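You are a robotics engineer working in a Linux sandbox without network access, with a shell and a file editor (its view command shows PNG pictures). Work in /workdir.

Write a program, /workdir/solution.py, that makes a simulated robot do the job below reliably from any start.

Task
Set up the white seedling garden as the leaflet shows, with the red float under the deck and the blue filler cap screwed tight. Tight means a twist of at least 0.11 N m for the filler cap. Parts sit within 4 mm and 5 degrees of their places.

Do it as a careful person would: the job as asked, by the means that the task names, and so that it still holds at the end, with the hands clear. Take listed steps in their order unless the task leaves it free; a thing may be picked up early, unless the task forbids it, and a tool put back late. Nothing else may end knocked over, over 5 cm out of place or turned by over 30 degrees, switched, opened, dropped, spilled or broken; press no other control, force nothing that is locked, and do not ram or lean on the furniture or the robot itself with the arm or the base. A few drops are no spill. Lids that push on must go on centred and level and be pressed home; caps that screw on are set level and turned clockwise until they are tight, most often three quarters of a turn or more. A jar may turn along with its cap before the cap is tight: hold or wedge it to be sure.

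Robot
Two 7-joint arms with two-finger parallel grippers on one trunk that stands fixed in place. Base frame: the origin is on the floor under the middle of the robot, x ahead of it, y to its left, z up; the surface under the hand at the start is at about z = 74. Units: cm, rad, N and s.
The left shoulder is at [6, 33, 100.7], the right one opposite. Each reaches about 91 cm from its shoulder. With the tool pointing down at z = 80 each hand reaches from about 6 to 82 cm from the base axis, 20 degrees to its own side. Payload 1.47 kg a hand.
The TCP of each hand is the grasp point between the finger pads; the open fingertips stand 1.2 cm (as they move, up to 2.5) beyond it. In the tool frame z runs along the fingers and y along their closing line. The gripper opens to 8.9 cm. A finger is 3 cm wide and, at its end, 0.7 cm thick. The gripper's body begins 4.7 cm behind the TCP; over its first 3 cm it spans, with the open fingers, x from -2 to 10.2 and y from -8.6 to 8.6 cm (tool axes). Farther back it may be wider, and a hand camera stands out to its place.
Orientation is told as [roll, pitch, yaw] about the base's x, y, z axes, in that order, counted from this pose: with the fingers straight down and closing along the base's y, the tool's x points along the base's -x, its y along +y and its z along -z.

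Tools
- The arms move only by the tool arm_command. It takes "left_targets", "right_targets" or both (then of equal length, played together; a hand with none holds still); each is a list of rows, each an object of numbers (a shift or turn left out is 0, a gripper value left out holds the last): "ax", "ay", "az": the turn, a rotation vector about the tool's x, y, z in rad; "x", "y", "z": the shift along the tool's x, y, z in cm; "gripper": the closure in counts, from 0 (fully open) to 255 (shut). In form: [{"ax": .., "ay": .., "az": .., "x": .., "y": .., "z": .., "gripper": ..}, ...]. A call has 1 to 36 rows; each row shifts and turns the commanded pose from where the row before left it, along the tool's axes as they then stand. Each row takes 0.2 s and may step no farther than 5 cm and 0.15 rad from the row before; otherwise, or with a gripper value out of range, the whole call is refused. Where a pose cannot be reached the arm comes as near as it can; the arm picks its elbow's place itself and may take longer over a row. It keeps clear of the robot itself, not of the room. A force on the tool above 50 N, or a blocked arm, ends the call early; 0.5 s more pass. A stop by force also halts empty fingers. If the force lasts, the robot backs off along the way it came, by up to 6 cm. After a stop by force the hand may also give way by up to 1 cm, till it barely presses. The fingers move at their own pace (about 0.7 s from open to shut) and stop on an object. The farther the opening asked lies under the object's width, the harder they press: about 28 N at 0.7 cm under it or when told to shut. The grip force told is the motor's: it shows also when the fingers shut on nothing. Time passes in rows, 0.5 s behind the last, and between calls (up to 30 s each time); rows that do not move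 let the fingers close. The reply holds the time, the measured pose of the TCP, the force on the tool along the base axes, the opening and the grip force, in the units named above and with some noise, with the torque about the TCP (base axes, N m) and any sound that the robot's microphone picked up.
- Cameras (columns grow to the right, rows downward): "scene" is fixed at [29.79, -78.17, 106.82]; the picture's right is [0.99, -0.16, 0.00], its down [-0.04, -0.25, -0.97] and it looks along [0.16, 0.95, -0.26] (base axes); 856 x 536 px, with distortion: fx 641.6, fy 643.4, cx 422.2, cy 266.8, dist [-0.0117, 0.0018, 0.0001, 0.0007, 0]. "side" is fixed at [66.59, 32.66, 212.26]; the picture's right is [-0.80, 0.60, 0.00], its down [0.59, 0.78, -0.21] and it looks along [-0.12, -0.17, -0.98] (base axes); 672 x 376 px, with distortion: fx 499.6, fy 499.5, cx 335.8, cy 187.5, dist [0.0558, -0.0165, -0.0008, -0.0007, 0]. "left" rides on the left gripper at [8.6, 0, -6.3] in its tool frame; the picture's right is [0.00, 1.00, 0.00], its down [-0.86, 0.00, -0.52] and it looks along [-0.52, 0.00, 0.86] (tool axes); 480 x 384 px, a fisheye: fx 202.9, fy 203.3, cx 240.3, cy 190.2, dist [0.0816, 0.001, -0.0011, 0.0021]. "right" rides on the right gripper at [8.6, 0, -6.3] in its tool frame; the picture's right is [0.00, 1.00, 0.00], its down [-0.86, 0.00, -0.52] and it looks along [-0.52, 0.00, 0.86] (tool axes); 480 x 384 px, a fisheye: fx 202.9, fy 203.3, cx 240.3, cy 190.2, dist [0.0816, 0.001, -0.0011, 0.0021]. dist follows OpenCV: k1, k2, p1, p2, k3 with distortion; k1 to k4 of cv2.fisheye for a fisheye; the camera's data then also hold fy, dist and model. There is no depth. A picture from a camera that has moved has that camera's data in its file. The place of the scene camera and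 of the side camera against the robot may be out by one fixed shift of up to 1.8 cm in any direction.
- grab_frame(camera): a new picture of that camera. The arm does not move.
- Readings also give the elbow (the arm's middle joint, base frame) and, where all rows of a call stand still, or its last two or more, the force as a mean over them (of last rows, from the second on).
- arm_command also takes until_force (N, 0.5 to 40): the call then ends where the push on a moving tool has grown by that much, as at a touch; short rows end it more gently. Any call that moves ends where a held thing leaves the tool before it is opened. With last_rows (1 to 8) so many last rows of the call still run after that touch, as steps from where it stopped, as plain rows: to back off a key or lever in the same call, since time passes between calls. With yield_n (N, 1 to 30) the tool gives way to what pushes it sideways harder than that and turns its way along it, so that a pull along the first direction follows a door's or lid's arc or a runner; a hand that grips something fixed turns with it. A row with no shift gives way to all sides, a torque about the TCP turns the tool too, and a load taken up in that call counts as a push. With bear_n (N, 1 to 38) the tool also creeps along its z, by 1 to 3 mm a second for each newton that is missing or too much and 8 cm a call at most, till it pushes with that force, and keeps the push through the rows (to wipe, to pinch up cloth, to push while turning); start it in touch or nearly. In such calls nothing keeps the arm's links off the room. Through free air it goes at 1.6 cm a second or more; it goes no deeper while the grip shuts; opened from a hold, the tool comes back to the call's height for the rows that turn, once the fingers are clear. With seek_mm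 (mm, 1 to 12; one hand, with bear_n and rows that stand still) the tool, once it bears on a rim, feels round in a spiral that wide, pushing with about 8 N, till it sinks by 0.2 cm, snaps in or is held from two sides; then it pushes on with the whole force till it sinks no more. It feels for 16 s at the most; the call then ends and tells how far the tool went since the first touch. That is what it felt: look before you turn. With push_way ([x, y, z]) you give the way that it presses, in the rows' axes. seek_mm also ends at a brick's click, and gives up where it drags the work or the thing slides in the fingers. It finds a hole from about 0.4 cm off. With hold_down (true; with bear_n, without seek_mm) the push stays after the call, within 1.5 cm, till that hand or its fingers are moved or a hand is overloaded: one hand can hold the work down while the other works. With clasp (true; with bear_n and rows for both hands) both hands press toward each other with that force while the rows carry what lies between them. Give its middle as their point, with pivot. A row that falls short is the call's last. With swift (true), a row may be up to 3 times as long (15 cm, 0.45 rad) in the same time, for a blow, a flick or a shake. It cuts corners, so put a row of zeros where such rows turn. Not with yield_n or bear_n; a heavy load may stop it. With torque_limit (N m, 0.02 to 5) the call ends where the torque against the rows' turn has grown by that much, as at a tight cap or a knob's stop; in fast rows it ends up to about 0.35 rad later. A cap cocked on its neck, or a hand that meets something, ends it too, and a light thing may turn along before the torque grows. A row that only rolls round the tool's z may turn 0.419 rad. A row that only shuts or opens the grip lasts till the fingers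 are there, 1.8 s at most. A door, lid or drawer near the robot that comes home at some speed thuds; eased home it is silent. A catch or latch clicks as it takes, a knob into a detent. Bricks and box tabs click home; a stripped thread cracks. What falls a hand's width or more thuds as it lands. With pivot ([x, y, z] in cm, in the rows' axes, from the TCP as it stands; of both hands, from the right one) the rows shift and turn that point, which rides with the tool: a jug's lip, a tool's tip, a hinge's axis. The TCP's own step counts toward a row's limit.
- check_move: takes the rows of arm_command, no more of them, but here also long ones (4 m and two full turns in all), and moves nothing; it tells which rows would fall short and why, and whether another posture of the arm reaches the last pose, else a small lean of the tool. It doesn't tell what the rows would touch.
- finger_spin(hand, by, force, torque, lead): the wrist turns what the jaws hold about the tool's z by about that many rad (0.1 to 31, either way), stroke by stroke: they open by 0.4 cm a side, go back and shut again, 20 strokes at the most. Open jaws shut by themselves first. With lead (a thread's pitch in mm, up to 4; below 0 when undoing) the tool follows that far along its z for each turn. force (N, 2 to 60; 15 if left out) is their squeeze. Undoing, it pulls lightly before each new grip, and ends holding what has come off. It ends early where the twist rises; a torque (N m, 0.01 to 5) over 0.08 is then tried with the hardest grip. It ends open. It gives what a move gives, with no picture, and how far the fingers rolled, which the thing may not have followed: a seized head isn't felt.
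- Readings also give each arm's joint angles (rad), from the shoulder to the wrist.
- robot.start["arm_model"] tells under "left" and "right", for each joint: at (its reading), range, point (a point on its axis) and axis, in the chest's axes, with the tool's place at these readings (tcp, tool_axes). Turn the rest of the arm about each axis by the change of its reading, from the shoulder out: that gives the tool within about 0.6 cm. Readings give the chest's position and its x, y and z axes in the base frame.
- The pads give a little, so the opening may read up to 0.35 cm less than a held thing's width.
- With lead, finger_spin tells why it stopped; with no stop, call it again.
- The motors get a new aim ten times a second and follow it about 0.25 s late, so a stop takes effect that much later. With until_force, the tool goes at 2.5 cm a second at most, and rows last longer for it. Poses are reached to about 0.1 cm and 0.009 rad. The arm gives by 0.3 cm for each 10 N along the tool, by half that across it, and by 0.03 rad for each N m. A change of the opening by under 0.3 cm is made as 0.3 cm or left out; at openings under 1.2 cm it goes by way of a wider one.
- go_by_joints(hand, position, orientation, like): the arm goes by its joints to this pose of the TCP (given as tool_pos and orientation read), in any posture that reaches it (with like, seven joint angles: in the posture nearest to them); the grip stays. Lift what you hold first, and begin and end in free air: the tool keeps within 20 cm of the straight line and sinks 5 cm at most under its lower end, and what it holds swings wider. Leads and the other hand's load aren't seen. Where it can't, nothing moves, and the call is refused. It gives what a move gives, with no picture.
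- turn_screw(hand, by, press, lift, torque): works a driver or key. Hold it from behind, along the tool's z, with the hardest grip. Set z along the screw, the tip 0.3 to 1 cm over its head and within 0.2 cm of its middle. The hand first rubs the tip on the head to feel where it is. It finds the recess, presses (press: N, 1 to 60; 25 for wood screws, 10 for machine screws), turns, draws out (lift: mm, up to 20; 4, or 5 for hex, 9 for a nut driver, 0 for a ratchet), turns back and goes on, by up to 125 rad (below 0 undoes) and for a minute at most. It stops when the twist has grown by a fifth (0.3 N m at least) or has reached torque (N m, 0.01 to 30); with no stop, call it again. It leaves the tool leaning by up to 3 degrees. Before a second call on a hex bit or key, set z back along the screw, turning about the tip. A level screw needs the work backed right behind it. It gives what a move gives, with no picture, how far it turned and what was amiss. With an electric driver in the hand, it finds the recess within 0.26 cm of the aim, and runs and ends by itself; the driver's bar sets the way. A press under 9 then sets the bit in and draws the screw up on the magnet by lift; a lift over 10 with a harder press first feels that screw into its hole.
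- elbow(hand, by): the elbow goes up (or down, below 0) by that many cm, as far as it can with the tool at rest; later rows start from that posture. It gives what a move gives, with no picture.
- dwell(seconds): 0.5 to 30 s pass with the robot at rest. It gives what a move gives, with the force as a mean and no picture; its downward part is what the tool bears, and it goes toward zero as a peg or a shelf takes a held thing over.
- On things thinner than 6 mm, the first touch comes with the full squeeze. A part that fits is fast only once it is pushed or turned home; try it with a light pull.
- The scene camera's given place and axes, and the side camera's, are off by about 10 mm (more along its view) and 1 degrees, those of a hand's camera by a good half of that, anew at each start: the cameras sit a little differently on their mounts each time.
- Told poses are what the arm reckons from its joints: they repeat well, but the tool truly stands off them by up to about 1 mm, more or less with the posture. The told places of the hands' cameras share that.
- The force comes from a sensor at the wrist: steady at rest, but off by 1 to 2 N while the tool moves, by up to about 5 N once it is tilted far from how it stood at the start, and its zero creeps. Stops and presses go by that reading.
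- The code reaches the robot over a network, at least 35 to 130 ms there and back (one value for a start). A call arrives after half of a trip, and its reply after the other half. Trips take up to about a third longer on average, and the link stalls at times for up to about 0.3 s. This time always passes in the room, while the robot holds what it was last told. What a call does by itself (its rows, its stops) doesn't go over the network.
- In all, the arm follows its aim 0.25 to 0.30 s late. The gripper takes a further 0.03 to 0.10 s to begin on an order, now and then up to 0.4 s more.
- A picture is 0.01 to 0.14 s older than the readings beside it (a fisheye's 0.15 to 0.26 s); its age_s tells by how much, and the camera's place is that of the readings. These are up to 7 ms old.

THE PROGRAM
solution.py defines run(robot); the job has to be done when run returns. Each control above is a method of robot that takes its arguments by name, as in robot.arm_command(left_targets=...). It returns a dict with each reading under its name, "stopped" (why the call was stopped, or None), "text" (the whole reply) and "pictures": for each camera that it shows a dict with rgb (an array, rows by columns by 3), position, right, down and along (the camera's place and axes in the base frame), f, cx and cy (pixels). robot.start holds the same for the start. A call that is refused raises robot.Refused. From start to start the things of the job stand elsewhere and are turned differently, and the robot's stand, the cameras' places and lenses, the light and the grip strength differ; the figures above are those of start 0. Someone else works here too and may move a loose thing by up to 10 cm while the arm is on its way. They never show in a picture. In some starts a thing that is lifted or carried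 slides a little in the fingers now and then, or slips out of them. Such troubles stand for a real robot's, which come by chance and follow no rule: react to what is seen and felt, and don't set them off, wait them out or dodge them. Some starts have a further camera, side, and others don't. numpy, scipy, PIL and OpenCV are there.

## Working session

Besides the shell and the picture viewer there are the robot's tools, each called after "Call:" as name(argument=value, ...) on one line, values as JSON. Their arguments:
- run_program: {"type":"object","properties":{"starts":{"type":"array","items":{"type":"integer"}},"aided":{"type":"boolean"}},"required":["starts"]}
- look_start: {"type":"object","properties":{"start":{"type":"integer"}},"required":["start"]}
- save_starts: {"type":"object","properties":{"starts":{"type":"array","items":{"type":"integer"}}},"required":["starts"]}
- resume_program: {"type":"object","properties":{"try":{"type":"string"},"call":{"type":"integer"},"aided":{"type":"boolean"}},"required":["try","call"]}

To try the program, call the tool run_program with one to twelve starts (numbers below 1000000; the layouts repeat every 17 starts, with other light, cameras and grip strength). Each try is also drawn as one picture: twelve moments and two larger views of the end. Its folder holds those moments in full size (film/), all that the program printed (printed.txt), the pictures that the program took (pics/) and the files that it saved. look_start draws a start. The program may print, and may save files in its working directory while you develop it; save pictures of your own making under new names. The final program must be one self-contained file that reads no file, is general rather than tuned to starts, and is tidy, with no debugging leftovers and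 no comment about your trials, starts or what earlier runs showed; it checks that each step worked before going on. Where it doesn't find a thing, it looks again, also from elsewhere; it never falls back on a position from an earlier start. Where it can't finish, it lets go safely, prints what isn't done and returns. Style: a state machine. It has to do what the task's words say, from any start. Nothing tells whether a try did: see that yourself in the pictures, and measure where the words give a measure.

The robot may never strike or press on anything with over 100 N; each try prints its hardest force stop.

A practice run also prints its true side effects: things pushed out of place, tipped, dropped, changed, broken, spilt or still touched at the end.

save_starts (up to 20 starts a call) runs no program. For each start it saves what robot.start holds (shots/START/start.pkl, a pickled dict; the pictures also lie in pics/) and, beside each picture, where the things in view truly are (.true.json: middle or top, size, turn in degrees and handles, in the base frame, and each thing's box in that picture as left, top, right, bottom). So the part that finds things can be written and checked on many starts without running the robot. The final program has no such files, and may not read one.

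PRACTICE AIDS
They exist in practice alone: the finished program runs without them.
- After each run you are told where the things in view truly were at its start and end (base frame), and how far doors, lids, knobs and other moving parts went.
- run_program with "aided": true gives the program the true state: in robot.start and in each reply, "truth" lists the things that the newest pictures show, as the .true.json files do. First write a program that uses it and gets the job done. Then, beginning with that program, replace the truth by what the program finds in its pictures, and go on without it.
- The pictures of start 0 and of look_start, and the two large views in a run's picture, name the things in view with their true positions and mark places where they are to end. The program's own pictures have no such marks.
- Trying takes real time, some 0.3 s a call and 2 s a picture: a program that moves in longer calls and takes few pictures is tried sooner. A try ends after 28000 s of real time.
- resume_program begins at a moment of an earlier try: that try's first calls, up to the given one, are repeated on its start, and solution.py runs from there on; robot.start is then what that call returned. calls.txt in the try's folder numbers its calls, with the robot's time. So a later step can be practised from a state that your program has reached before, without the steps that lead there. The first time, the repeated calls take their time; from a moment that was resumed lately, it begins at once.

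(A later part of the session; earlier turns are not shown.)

View /workdir/v/a.png

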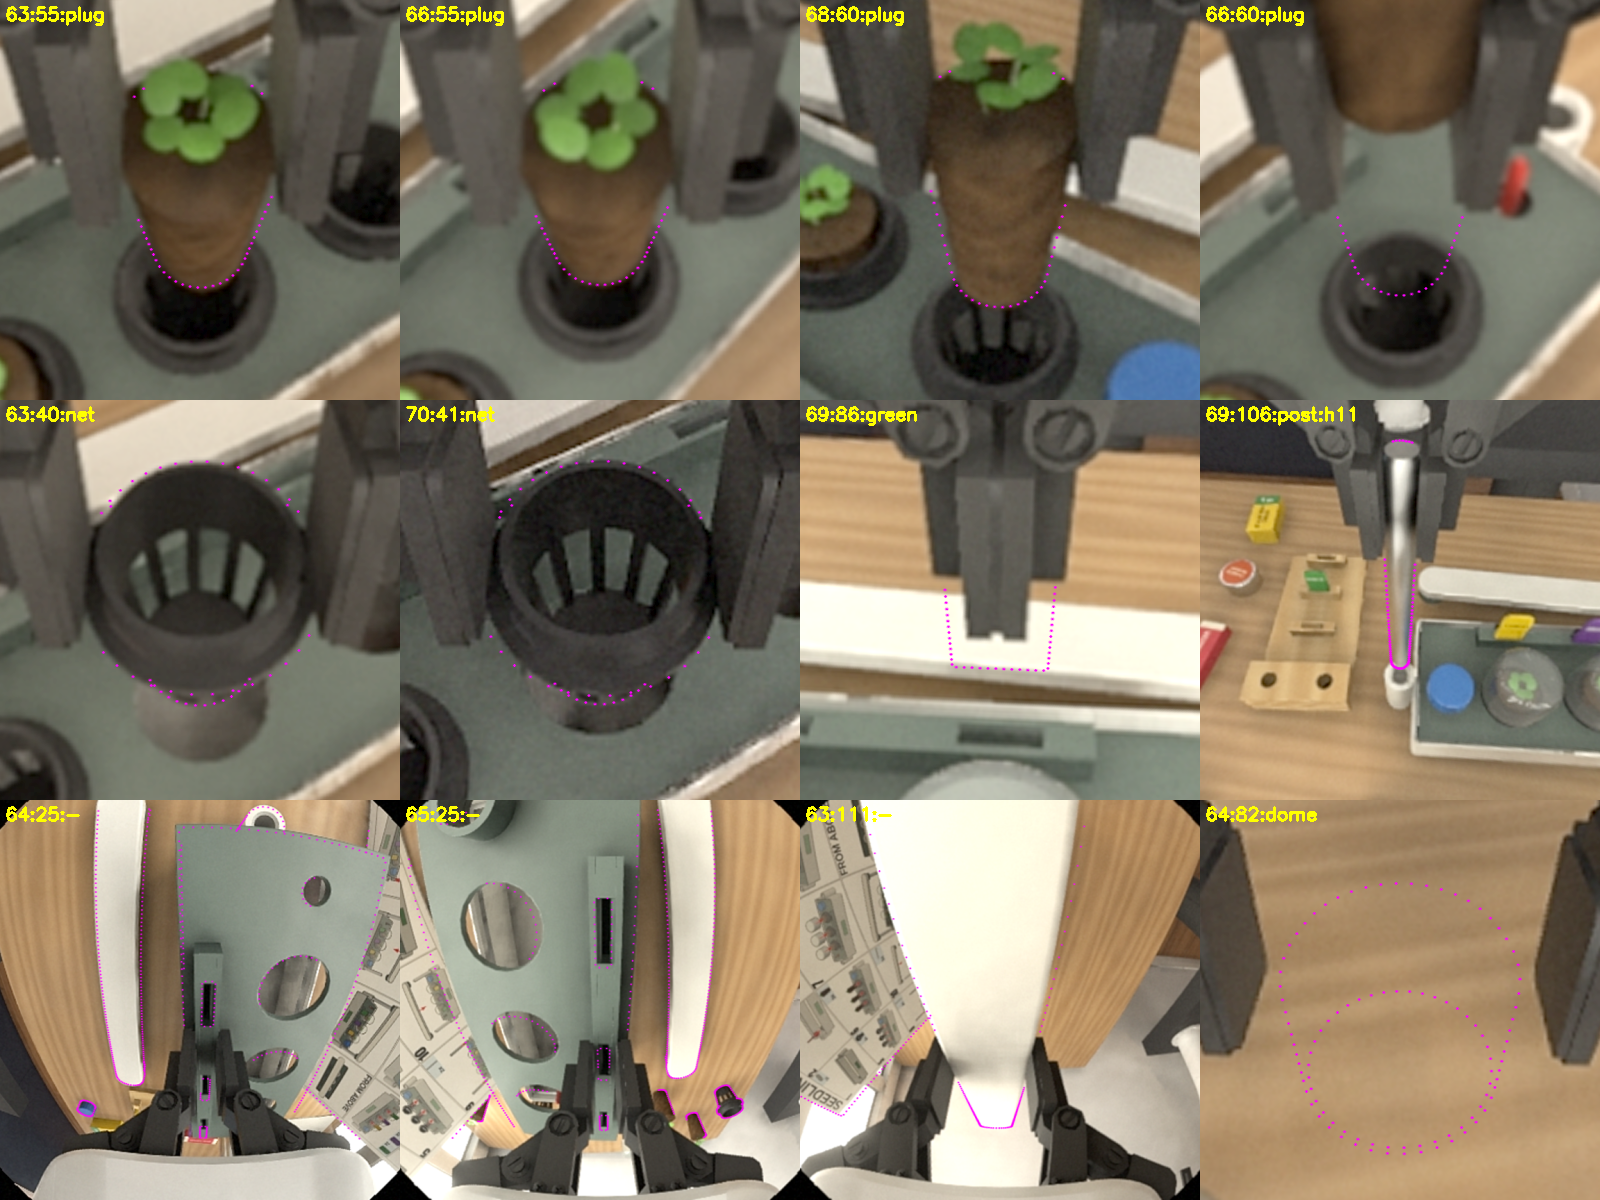

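```bash
cd /workdir && ls && wc -l src/*.py dev/*.py
```

```text
__pycache__
base0.py
build.sh
c1.py
dev
ed.py
fake.py
lay.py
lib.py
m1.py
m2.py
m3.py
mont.py
o1.txt
o2.txt
off.py
p004.pkl
pics
resume.py
runs
shapefit.py
shots
show.py
solution.py
src
start0
sum.py
t1.py
t2.py
t3.py
t4.py
t5.py
t6.py
t7.py
t8.py
t9.py
tr.sh
v
vis0.py
   92 src/a_head.py
   73 src/b_shape.py
   67 src/c_solid.py
  155 src/d_parts.py
  120 src/e_arm.py
  224 src/f_sight.py
  266 src/g_hand.py
  179 src/h_room.py
   82 src/i_plan.py
  200 src/j_job.py
  121 dev/log.py
    1 dev/resume.py
   15 dev/skip.py
   14 dev/survey.py
   27 dev/x.py
   22 dev/y.py
 1658 total
```

```bash
cd /workdir && cat src/a_head.py src/b_shape.py src/c_solid.py src/d_parts.py
```

```text
"""Assemble the seedling garden as its leaflet shows.

A state machine takes the leaflet's steps in order: float, deck, filler cap, net cups, plugs,
domes, markers, posts, lamp bar. Parts are found and measured by fitting their shapes to the
hand cameras' pictures, and each step is checked before the next begins. Units: cm, rad, N.
"""
from collections import namedtuple
from contextlib import suppress
from copy import copy
from itertools import islice

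import cv2
import numpy as np
from scipy import ndimage
from scipy.sparse.csgraph import dijkstra
from scipy.spatial.transform import Rotation

TABLE = 74.0
UP = np.array([0.0, 0.0, 1.0])
TOOL_DOWN = np.diag([-1.0, 1.0, -1.0])
HANDS = ("left", "right")


class Setback(Exception):
    """A step went wrong in a way that another attempt may mend."""


class Unreachable(Setback):
    """An arm has no clear posture or way for a move; it hasn't moved."""


# ---------------------------------------------------------------- poses (4 x 4 matrices)

def turn(vector):
    """The rotation matrix of a rotation vector."""
    return cv2.Rodrigues(np.asarray(vector, float))[0]


def turn_of(matrix):
    """The rotation vector of a rotation matrix or pose."""
    return Rotation.from_matrix(matrix[:3, :3]).as_rotvec()


def pose(position=(0, 0, 0), rotation=None):
    out = np.eye(4)
    out[:3, 3] = position
    if rotation is not None:
        out[:3, :3] = rotation
    return out


def upright(x, y, z, yaw=0.0):
    return pose((x, y, z), turn((0, 0, yaw)))


def nudge(six):
    """The pose of three shifts and a rotation vector."""
    return pose(six[:3], turn(six[3:]))


def inverse(frame):
    return pose(-frame[:3, :3].T @ frame[:3, 3], frame[:3, :3].T)


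def carry(frame, points):
    return np.asarray(points, float) @ frame[:3, :3].T + frame[:3, 3]


def raised(frame, height):
    return pose((0, 0, height)) @ frame


def yaw_of(frame):
    return float(np.arctan2(frame[1, 0], frame[0, 0]))


def lean_of(frame):
    return float(np.arccos(np.clip(frame[2, 2], -1, 1)))


def wrap(angle, period=2 * np.pi):
    return (angle + period / 2) % period - period / 2


def norm(vectors):
    return np.linalg.norm(vectors, axis=-1)


def unit(vectors):
    return vectors / (norm(vectors)[..., None] + 1e-12)


# ---------------------------------------------------------------- shapes as sampled edges

def circle(radius, x=0.0, y=0.0, count=40):
    angle = np.arange(count) * 2 * np.pi / count
    return np.c_[x + radius * np.cos(angle), y + radius * np.sin(angle)]


def oblong(length, width, x=0.0, y=0.0, corner=0.0):
    """A rectangle's outline, anticlockwise, with rounded corners."""
    points = []
    for k, (sx, sy) in enumerate(((1, 1), (-1, 1), (-1, -1), (1, -1))):
        steps = np.linspace(0.02, 0.98, 3 + int(4 * corner)) if corner else np.array([0.5])
        angle = (k + steps) * np.pi / 2
        points.append(np.c_[x + sx * (length / 2 - corner) + corner * np.cos(angle),
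                            y + sy * (width / 2 - corner) + corner * np.sin(angle)])
    return np.vstack(points)


class Edges:
    """Points on a shape's edges, each with its tangent and the normals of its two faces.

    An edge counts where it is on the shape's outline; a painted one wherever its first face
    shows. colour names what is expected on the inner side of the edge; None allows anything.
    """

    def __init__(self, colour, starts, ends, first, second, painted=False, spacing=0.4):
        counts = np.maximum(1, np.round(norm(ends - starts) / spacing).astype(int))
        index = np.repeat(np.arange(len(starts)), counts)
        share = np.concatenate([(np.arange(n) + 0.5) / n for n in counts])[:, None]
        self.colour, self.painted = colour, painted
        self.points = starts[index] + share * (ends - starts)[index]
        self.tangents = unit(ends - starts)[index]
        self.first, self.second = first[index], second[index]

    def seen_from(self, eye):
        """The visible points, their tangents and the ways that lead out of the colour."""
        one = np.sum(self.first * (eye - self.points), axis=1) > 0
        two = np.sum(self.second * (eye - self.points), axis=1) > 0
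        keep = one if self.painted else one != two
        outward = self.second if self.painted else self.first + self.second
        return self.points[keep], self.tangents[keep], outward[keep]


def loft(colour, rings, hole=False, spacing=0.4):
    """The edges of a solid, or of a hole, through outlines at rising heights."""
    grid = np.array([np.c_[outline, np.full(len(outline), z)] for outline, z in rings])
    ahead = np.roll(grid, -1, axis=1)
    sides = unit(np.cross(ahead[:-1] - grid[:-1], grid[1:] - grid[:-1])) * (-1 if hole else 1)
    lid = np.broadcast_to(UP, grid[:1].shape)
    faces = np.concatenate([-lid, sides, lid])
    groups = [(grid, ahead, faces[:-1], faces[1:])]
    if not hole:
        groups.append((grid[:-1], grid[1:], np.roll(sides, 1, axis=1), sides))
    columns = [np.vstack([group[k].reshape(-1, 3) for group in groups]) for k in range(4)]
    return Edges(colour, *columns, spacing=spacing)


def prism(colour, outline, low, high, **options):
    return loft(colour, [(outline, low), (outline, high)], **options)


def lathe(colour, profile, x=0.0, y=0.0, **options):
    return loft(colour, [(circle(radius, x, y), z) for radius, z in profile], **options)


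def painted(colour, outline, z, spacing=0.25):
    """A level outline, seen from above, that has the colour inside."""
    starts = np.c_[outline, np.full(len(outline), z)]
    ends = np.roll(starts, -1, axis=0)
    return Edges(colour, starts, ends, np.broadcast_to(UP, starts.shape),
                 unit(np.cross(ends - starts, UP)), painted=True, spacing=spacing)



# ---------------------------------------------------------------- shapes as solids

Solid = namedtuple("Solid", "frame half radius colour")


def block(length, width, low, high, x=0.0, y=0.0, colour=None):
    """A box. One with a colour serves to spot its thing; if it has no height, for that alone."""
    half = np.array([length, width, high - low]) / 2
    return Solid(pose((x, y, (low + high) / 2)), half, norm(half), colour)


def peg(radius, low, high, x=0.0, y=0.0, colour=None):
    return block(2 * radius, 2 * radius, low, high, x, y, colour)._replace(radius=radius)


def placed(frame, solids):
    return [solid._replace(frame=frame @ solid.frame) for solid in solids]


def beads(solids):
    """Spheres (x, y, z, radius) that roughly fill the solids."""
    rows = []
    for frame, half, _, _ in (solid for solid in solids if solid.half[2]):
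        size = np.clip(half.min(), 0.8, 2.6)
        axes = [np.linspace(-1, 1, int(np.ceil(h / size / 1.3))) * max(h - size, 0) for h in half]
        centres = np.stack(np.meshgrid(*axes), axis=-1).reshape(-1, 3)
        rows.append(np.c_[carry(frame, centres), np.full(len(centres), size)])
    return np.vstack(rows)


class Bodies:
    """Solids, each a box cut to a cylinder about its own z, stacked for many queries at once."""

    def __init__(self, solids):
        solids = [solid for solid in solids if solid.half[2]] or solids
        self.inward = np.array([inverse(solid.frame)[:3] for solid in solids], np.float32)
        self.halves = np.array([solid.half for solid in solids], np.float32).T[..., None]
        self.radii = np.array([solid.radius for solid in solids], np.float32)[:, None]

    def local(self, points):
        """The points' x, y and z in every solid's own frame."""
        flat = np.reshape(points, (-1, 3)).astype(np.float32)
        return (self.inward[..., :3] @ flat.T + self.inward[..., 3:]).swapaxes(0, 1)

    def distance(self, points):
        """How far each point lies outside the nearest solid; below zero inside one."""
        local = self.local(points)
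        x, y, z = np.abs(local) - self.halves
        side = np.hypot(np.maximum(x, 0), np.maximum(y, 0)) + np.minimum(np.maximum(x, y), 0)
        side = np.maximum(side, np.hypot(local[0], local[1]) - self.radii)
        gap = np.hypot(np.maximum(side, 0), np.maximum(z, 0)) + np.minimum(np.maximum(side, z), 0)
        return gap.min(axis=0).reshape(np.shape(points)[:-1])

    def hide(self, eye, points, slack=0.1):
        """Which points lie inside a solid, or behind one as the eye sees it."""
        start = self.local(eye)
        ray = self.local(points) - start + 1e-6
        one, two = (slack - self.halves - start) / ray, (self.halves - slack - start) / ray
        a = ray[0] ** 2 + ray[1] ** 2
        b = start[0] * ray[0] + start[1] * ray[1]
        c = start[0] ** 2 + start[1] ** 2 - (self.radii - slack) ** 2
        root = np.sqrt(np.maximum(b * b - a * c, 0))
        enter = np.maximum(np.minimum(one, two).max(axis=0), (-b - root) / a)
        leave = np.minimum(np.maximum(one, two).min(axis=0), (-b + root) / a)
        return ((enter < leave) & (enter > 0) & (enter < 1)).any(axis=0)


# ---------------------------------------------------------------- the parts

# Colours as log(red / green), log(green / blue) and 0.3 log(brightness), less the table's.
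COLOURS = {
    "white": (-0.23, -0.28, 0.1), "slate": (-0.37, -0.25, -0.14), "black": (-0.17, -0.24, -0.45),
    "brown": (0.13, 0.15, -0.42), "clear": (-0.17, -0.2, 0.07), "red": (1.0, -0.12, -0.17),
    "blue": (-0.7, -0.84, -0.05), "green": (-0.57, 0.38, -0.12), "purple": (0.1, -0.75, -0.15),
    "yellow": (0.0, 1.15, -0.08)}

# The fingertips reach down to point and close over width, starting from opening. At yaw 0
# they close along the part's y.
Grip = namedtuple("Grip", "point yaw width opening")
# A kind looks the same in so many places in one turn about its z; ROUND stands for any turn.
Kind = namedtuple("Kind", "name solids edges places grips", defaults=(1, ()))
ROUND = 24

HOLE_XS, HOLE_Y, RAIL_Y = (-6.8, 0.0, 6.8), 1.2, -3.8
STEM_X, NECK_X, SOCKET_X = -12.2, 12.2, 16.3
PLATE, RAIL_TOP, NECK_TOP = 0.4, 1.9, 2.2
FLOOR, LEDGE, RIM, SOCKET_TOP = 0.55, 6.0, 7.0, 6.5

TANK = Kind(
    "tank",
    [block(30, 11, RIM, RIM, colour="white"), block(30, 11, 0, FLOOR),
     peg(1.6, FLOOR, 2.0, STEM_X, HOLE_Y)]
    + [block(29.6, 0.7, 0, RIM, y=y) for y in (-5.15, 5.15)]
    + [block(0.7, 10.6, 0, RIM, x) for x in (-14.65, 14.65)]
    + [peg(1.37, 0, SOCKET_TOP, x) for x in (-SOCKET_X, SOCKET_X)],
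    [prism("white", oblong(30, 11, corner=0.4), 0, RIM),
     prism("slate", circle(1.6, STEM_X, HOLE_Y, 24), 0.5, 2.0, spacing=0.2)]
    + [prism("white", circle(1.37, x, 0, 24), 0, SOCKET_TOP) for x in (-SOCKET_X, SOCKET_X)])

DECK = Kind(
    "deck",
    [block(29.3, 10.3, 0, PLATE, colour="slate"), block(18.6, 1.25, PLATE, RAIL_TOP, y=RAIL_Y),
     peg(1.45, PLATE, NECK_TOP, NECK_X, HOLE_Y)],
    [prism("slate", oblong(29.3, 10.3), 0, PLATE),
     prism("slate", circle(0.7, STEM_X, HOLE_Y, 16), 0, PLATE, hole=True),
     painted("black", circle(1.05, NECK_X, HOLE_Y, 24), NECK_TOP)]
    + [prism("slate", circle(2.15, x, HOLE_Y), 0, PLATE, hole=True) for x in HOLE_XS]
    + [painted("black", oblong(2.55, 0.6, x, RAIL_Y), RAIL_TOP) for x in HOLE_XS],
    grips=[Grip((x, RAIL_Y, 1.2), yaw, 1.25, 3.0) for x in (0, -3.4, 3.4)
           for yaw in (0, np.pi)])

FLOAT = Kind(
    "float", [peg(1.2, 0, 1.75, colour="red"), peg(0.3, 1.75, 8.1, colour="red")],
    [lathe("red", [(1.2, 0), (1.2, 1.75)]), lathe("red", [(0.3, 1.75), (0.3, 8.1)], spacing=0.25)],
    ROUND, [Grip((0, 0, 5.9), 0, 0.6, 2.6)])

CAP = Kind(
    "cap", [peg(1.76, 0, 1.77, colour="blue")], [lathe("blue", [(1.76, 0), (1.76, 1.77)])],
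    ROUND, [Grip((0, 0, 0.7), 0, 3.5, 5.2)])

CUP = Kind(
    "net cup",
    [peg(1.6, 0, 3.75, colour="black"), peg(1.9, 2.4, 3.75), peg(2.55, 3.75, 4.1, colour="black"),
     peg(2.15, 4.1, 5.0)],
    [lathe("black", [(1.55, 0), (2.05, 3.75)]), lathe("black", [(2.55, 3.75), (2.55, 4.1)]),
     lathe("black", [(2.22, 4.1), (2.12, 5.0)])],
    ROUND, [Grip((0, 0, 3.1), 0, 5.0, 6.6)])

PLUG = Kind(
    "plug", [peg(1.33, 0, 3.5, colour="brown"), peg(1.58, 3.5, 5.2, colour="brown"),
             peg(1.0, 5.8, 6.6, colour="green")],
    [lathe("brown", [(1.25, 0), (1.65, 5.15)])], ROUND, [Grip((0, 0, 4.2), 0, 3.3, 4.9)])

DOME = Kind(
    "dome", [peg(2.5, 0, 4.5, colour="clear")],
    [lathe("clear", [(2.53, 0), (2.5, 3.7), (2.25, 4.1), (1.7, 4.5), (0.8, 4.6)]),
     prism("clear", circle(2.4), 0, 0.05, hole=True)], ROUND, [Grip((0, 0, 1.8), 0, 5.0, 6.6)])

MARKERS = [Kind(
    colour + " marker", [block(2.4, 0.3, 0, 2.0), block(2.4, 0.3, 2.0, 4.6, colour=colour)],
    [prism(colour, oblong(2.4, 0.3), 0, 4.6, spacing=0.2)], 2,
    [Grip((0, 0, 2.6), np.pi / 2, 2.4, 3.8)]) for colour in ("green", "purple", "yellow")]

POST = Kind(
    "post", [peg(0.7, 0, 17)], [lathe(None, [(0.7, 0), (0.7, 17)])],
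    ROUND, [Grip((0, 0, 13.5), 0, 1.4, 3.2)])

BAR = Kind(
    "lamp bar",
    [block(36.4, 4.2, 2.2, 2.2, colour="white"), block(33, 4.2, 1.7, 2.75)]
    + [peg(1.85, 0, 2.75, x) for x in (-SOCKET_X, SOCKET_X)],
    [prism("white", oblong(36.4, 4.2, corner=1.9), 1.7, 2.75)]
    + [prism("slate", circle(1.8, x, 0, 24), 0, 1.7) for x in (-SOCKET_X, SOCKET_X)],
    2, [Grip((x, 0, 1.5), 0, 4.2, 5.2) for x in (0, -3.4, 3.4)])

# The rack's y runs from its markers to its posts.
RACK_MARKERS, RACK_POSTS = (0.0, 5.0, -5.0), ((-2.75, 11.7), (2.75, 11.7))
RACK = Kind("rack", [block(9.5, 23, 0, 1.2, y=2.5), block(10.5, 4.5, 0, 4.0, y=11.7)]
            + [block(4.6, 1.4, 1.2, 2.7, y=y) for y in RACK_MARKERS], [])

# A leaflet leans back, toward its stand's y.
STAND = Kind("leaflet", [block(40, 13, 0, 4, y=10)] + [
    block(length, 6, 0, 0, length / 2 - 21.15, 3.2, "white") for length in (6, 30)], [])
SHEET = Kind("sheet", [block(42.3, 0.6, 0, 30.2, y=0.3)],
             [prism("white", oblong(42.3, 0.6, y=0.3), 0, 30.2, spacing=0.8)])
SHEET_ON_STAND = pose(rotation=turn((-0.49, 0, 0)))


class Thing:
    """Something in the room. It rides on its base, a thing or a hand, if it has one."""

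    def __init__(self, kind, frame=np.eye(4), base=None):
        self.kind, self.name = kind, kind.name
        self.base, self.riders, self.local = None, [], frame
        self.mount(base, frame)

    @property
    def frame(self):
        return self.base.frame @ self.local if self.base else self.local

    @frame.setter
    def frame(self, frame):
        self.local = inverse(self.base.frame) @ frame if self.base else frame

    def mount(self, base, local=None):
        """Let it ride on another base, or on none, where it is or at the given place on it."""
        frame = self.frame
        if self.base:
            self.base.riders.remove(self)
        if base:
            base.riders.append(self)
        self.base = base
        self.frame = frame
        if local is not None:
            self.local = local

    def root(self):
        return self.base.root() if isinstance(self.base, Thing) else self

    def group(self):
        """The thing and all that rides on it."""
        return [self] + [thing for rider in self.riders for thing in rider.group()]

    def solids(self, origin=np.eye(4)):
        """The solids of its group, as seen from the given frame."""
        return [solid for thing in self.group()
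                for solid in placed(inverse(origin) @ thing.frame, thing.kind.solids)]


def loaded_rack():
    rack = Thing(RACK)
    for kind, y in zip(MARKERS, RACK_MARKERS):
        Thing(kind, pose((0, y, 1.2)), rack)
    for x, y in RACK_POSTS:
        Thing(POST, pose((x, y, 1.0)), rack)
    return rack


def leaflet():
    return Thing(SHEET, SHEET_ON_STAND, Thing(STAND)).base
```

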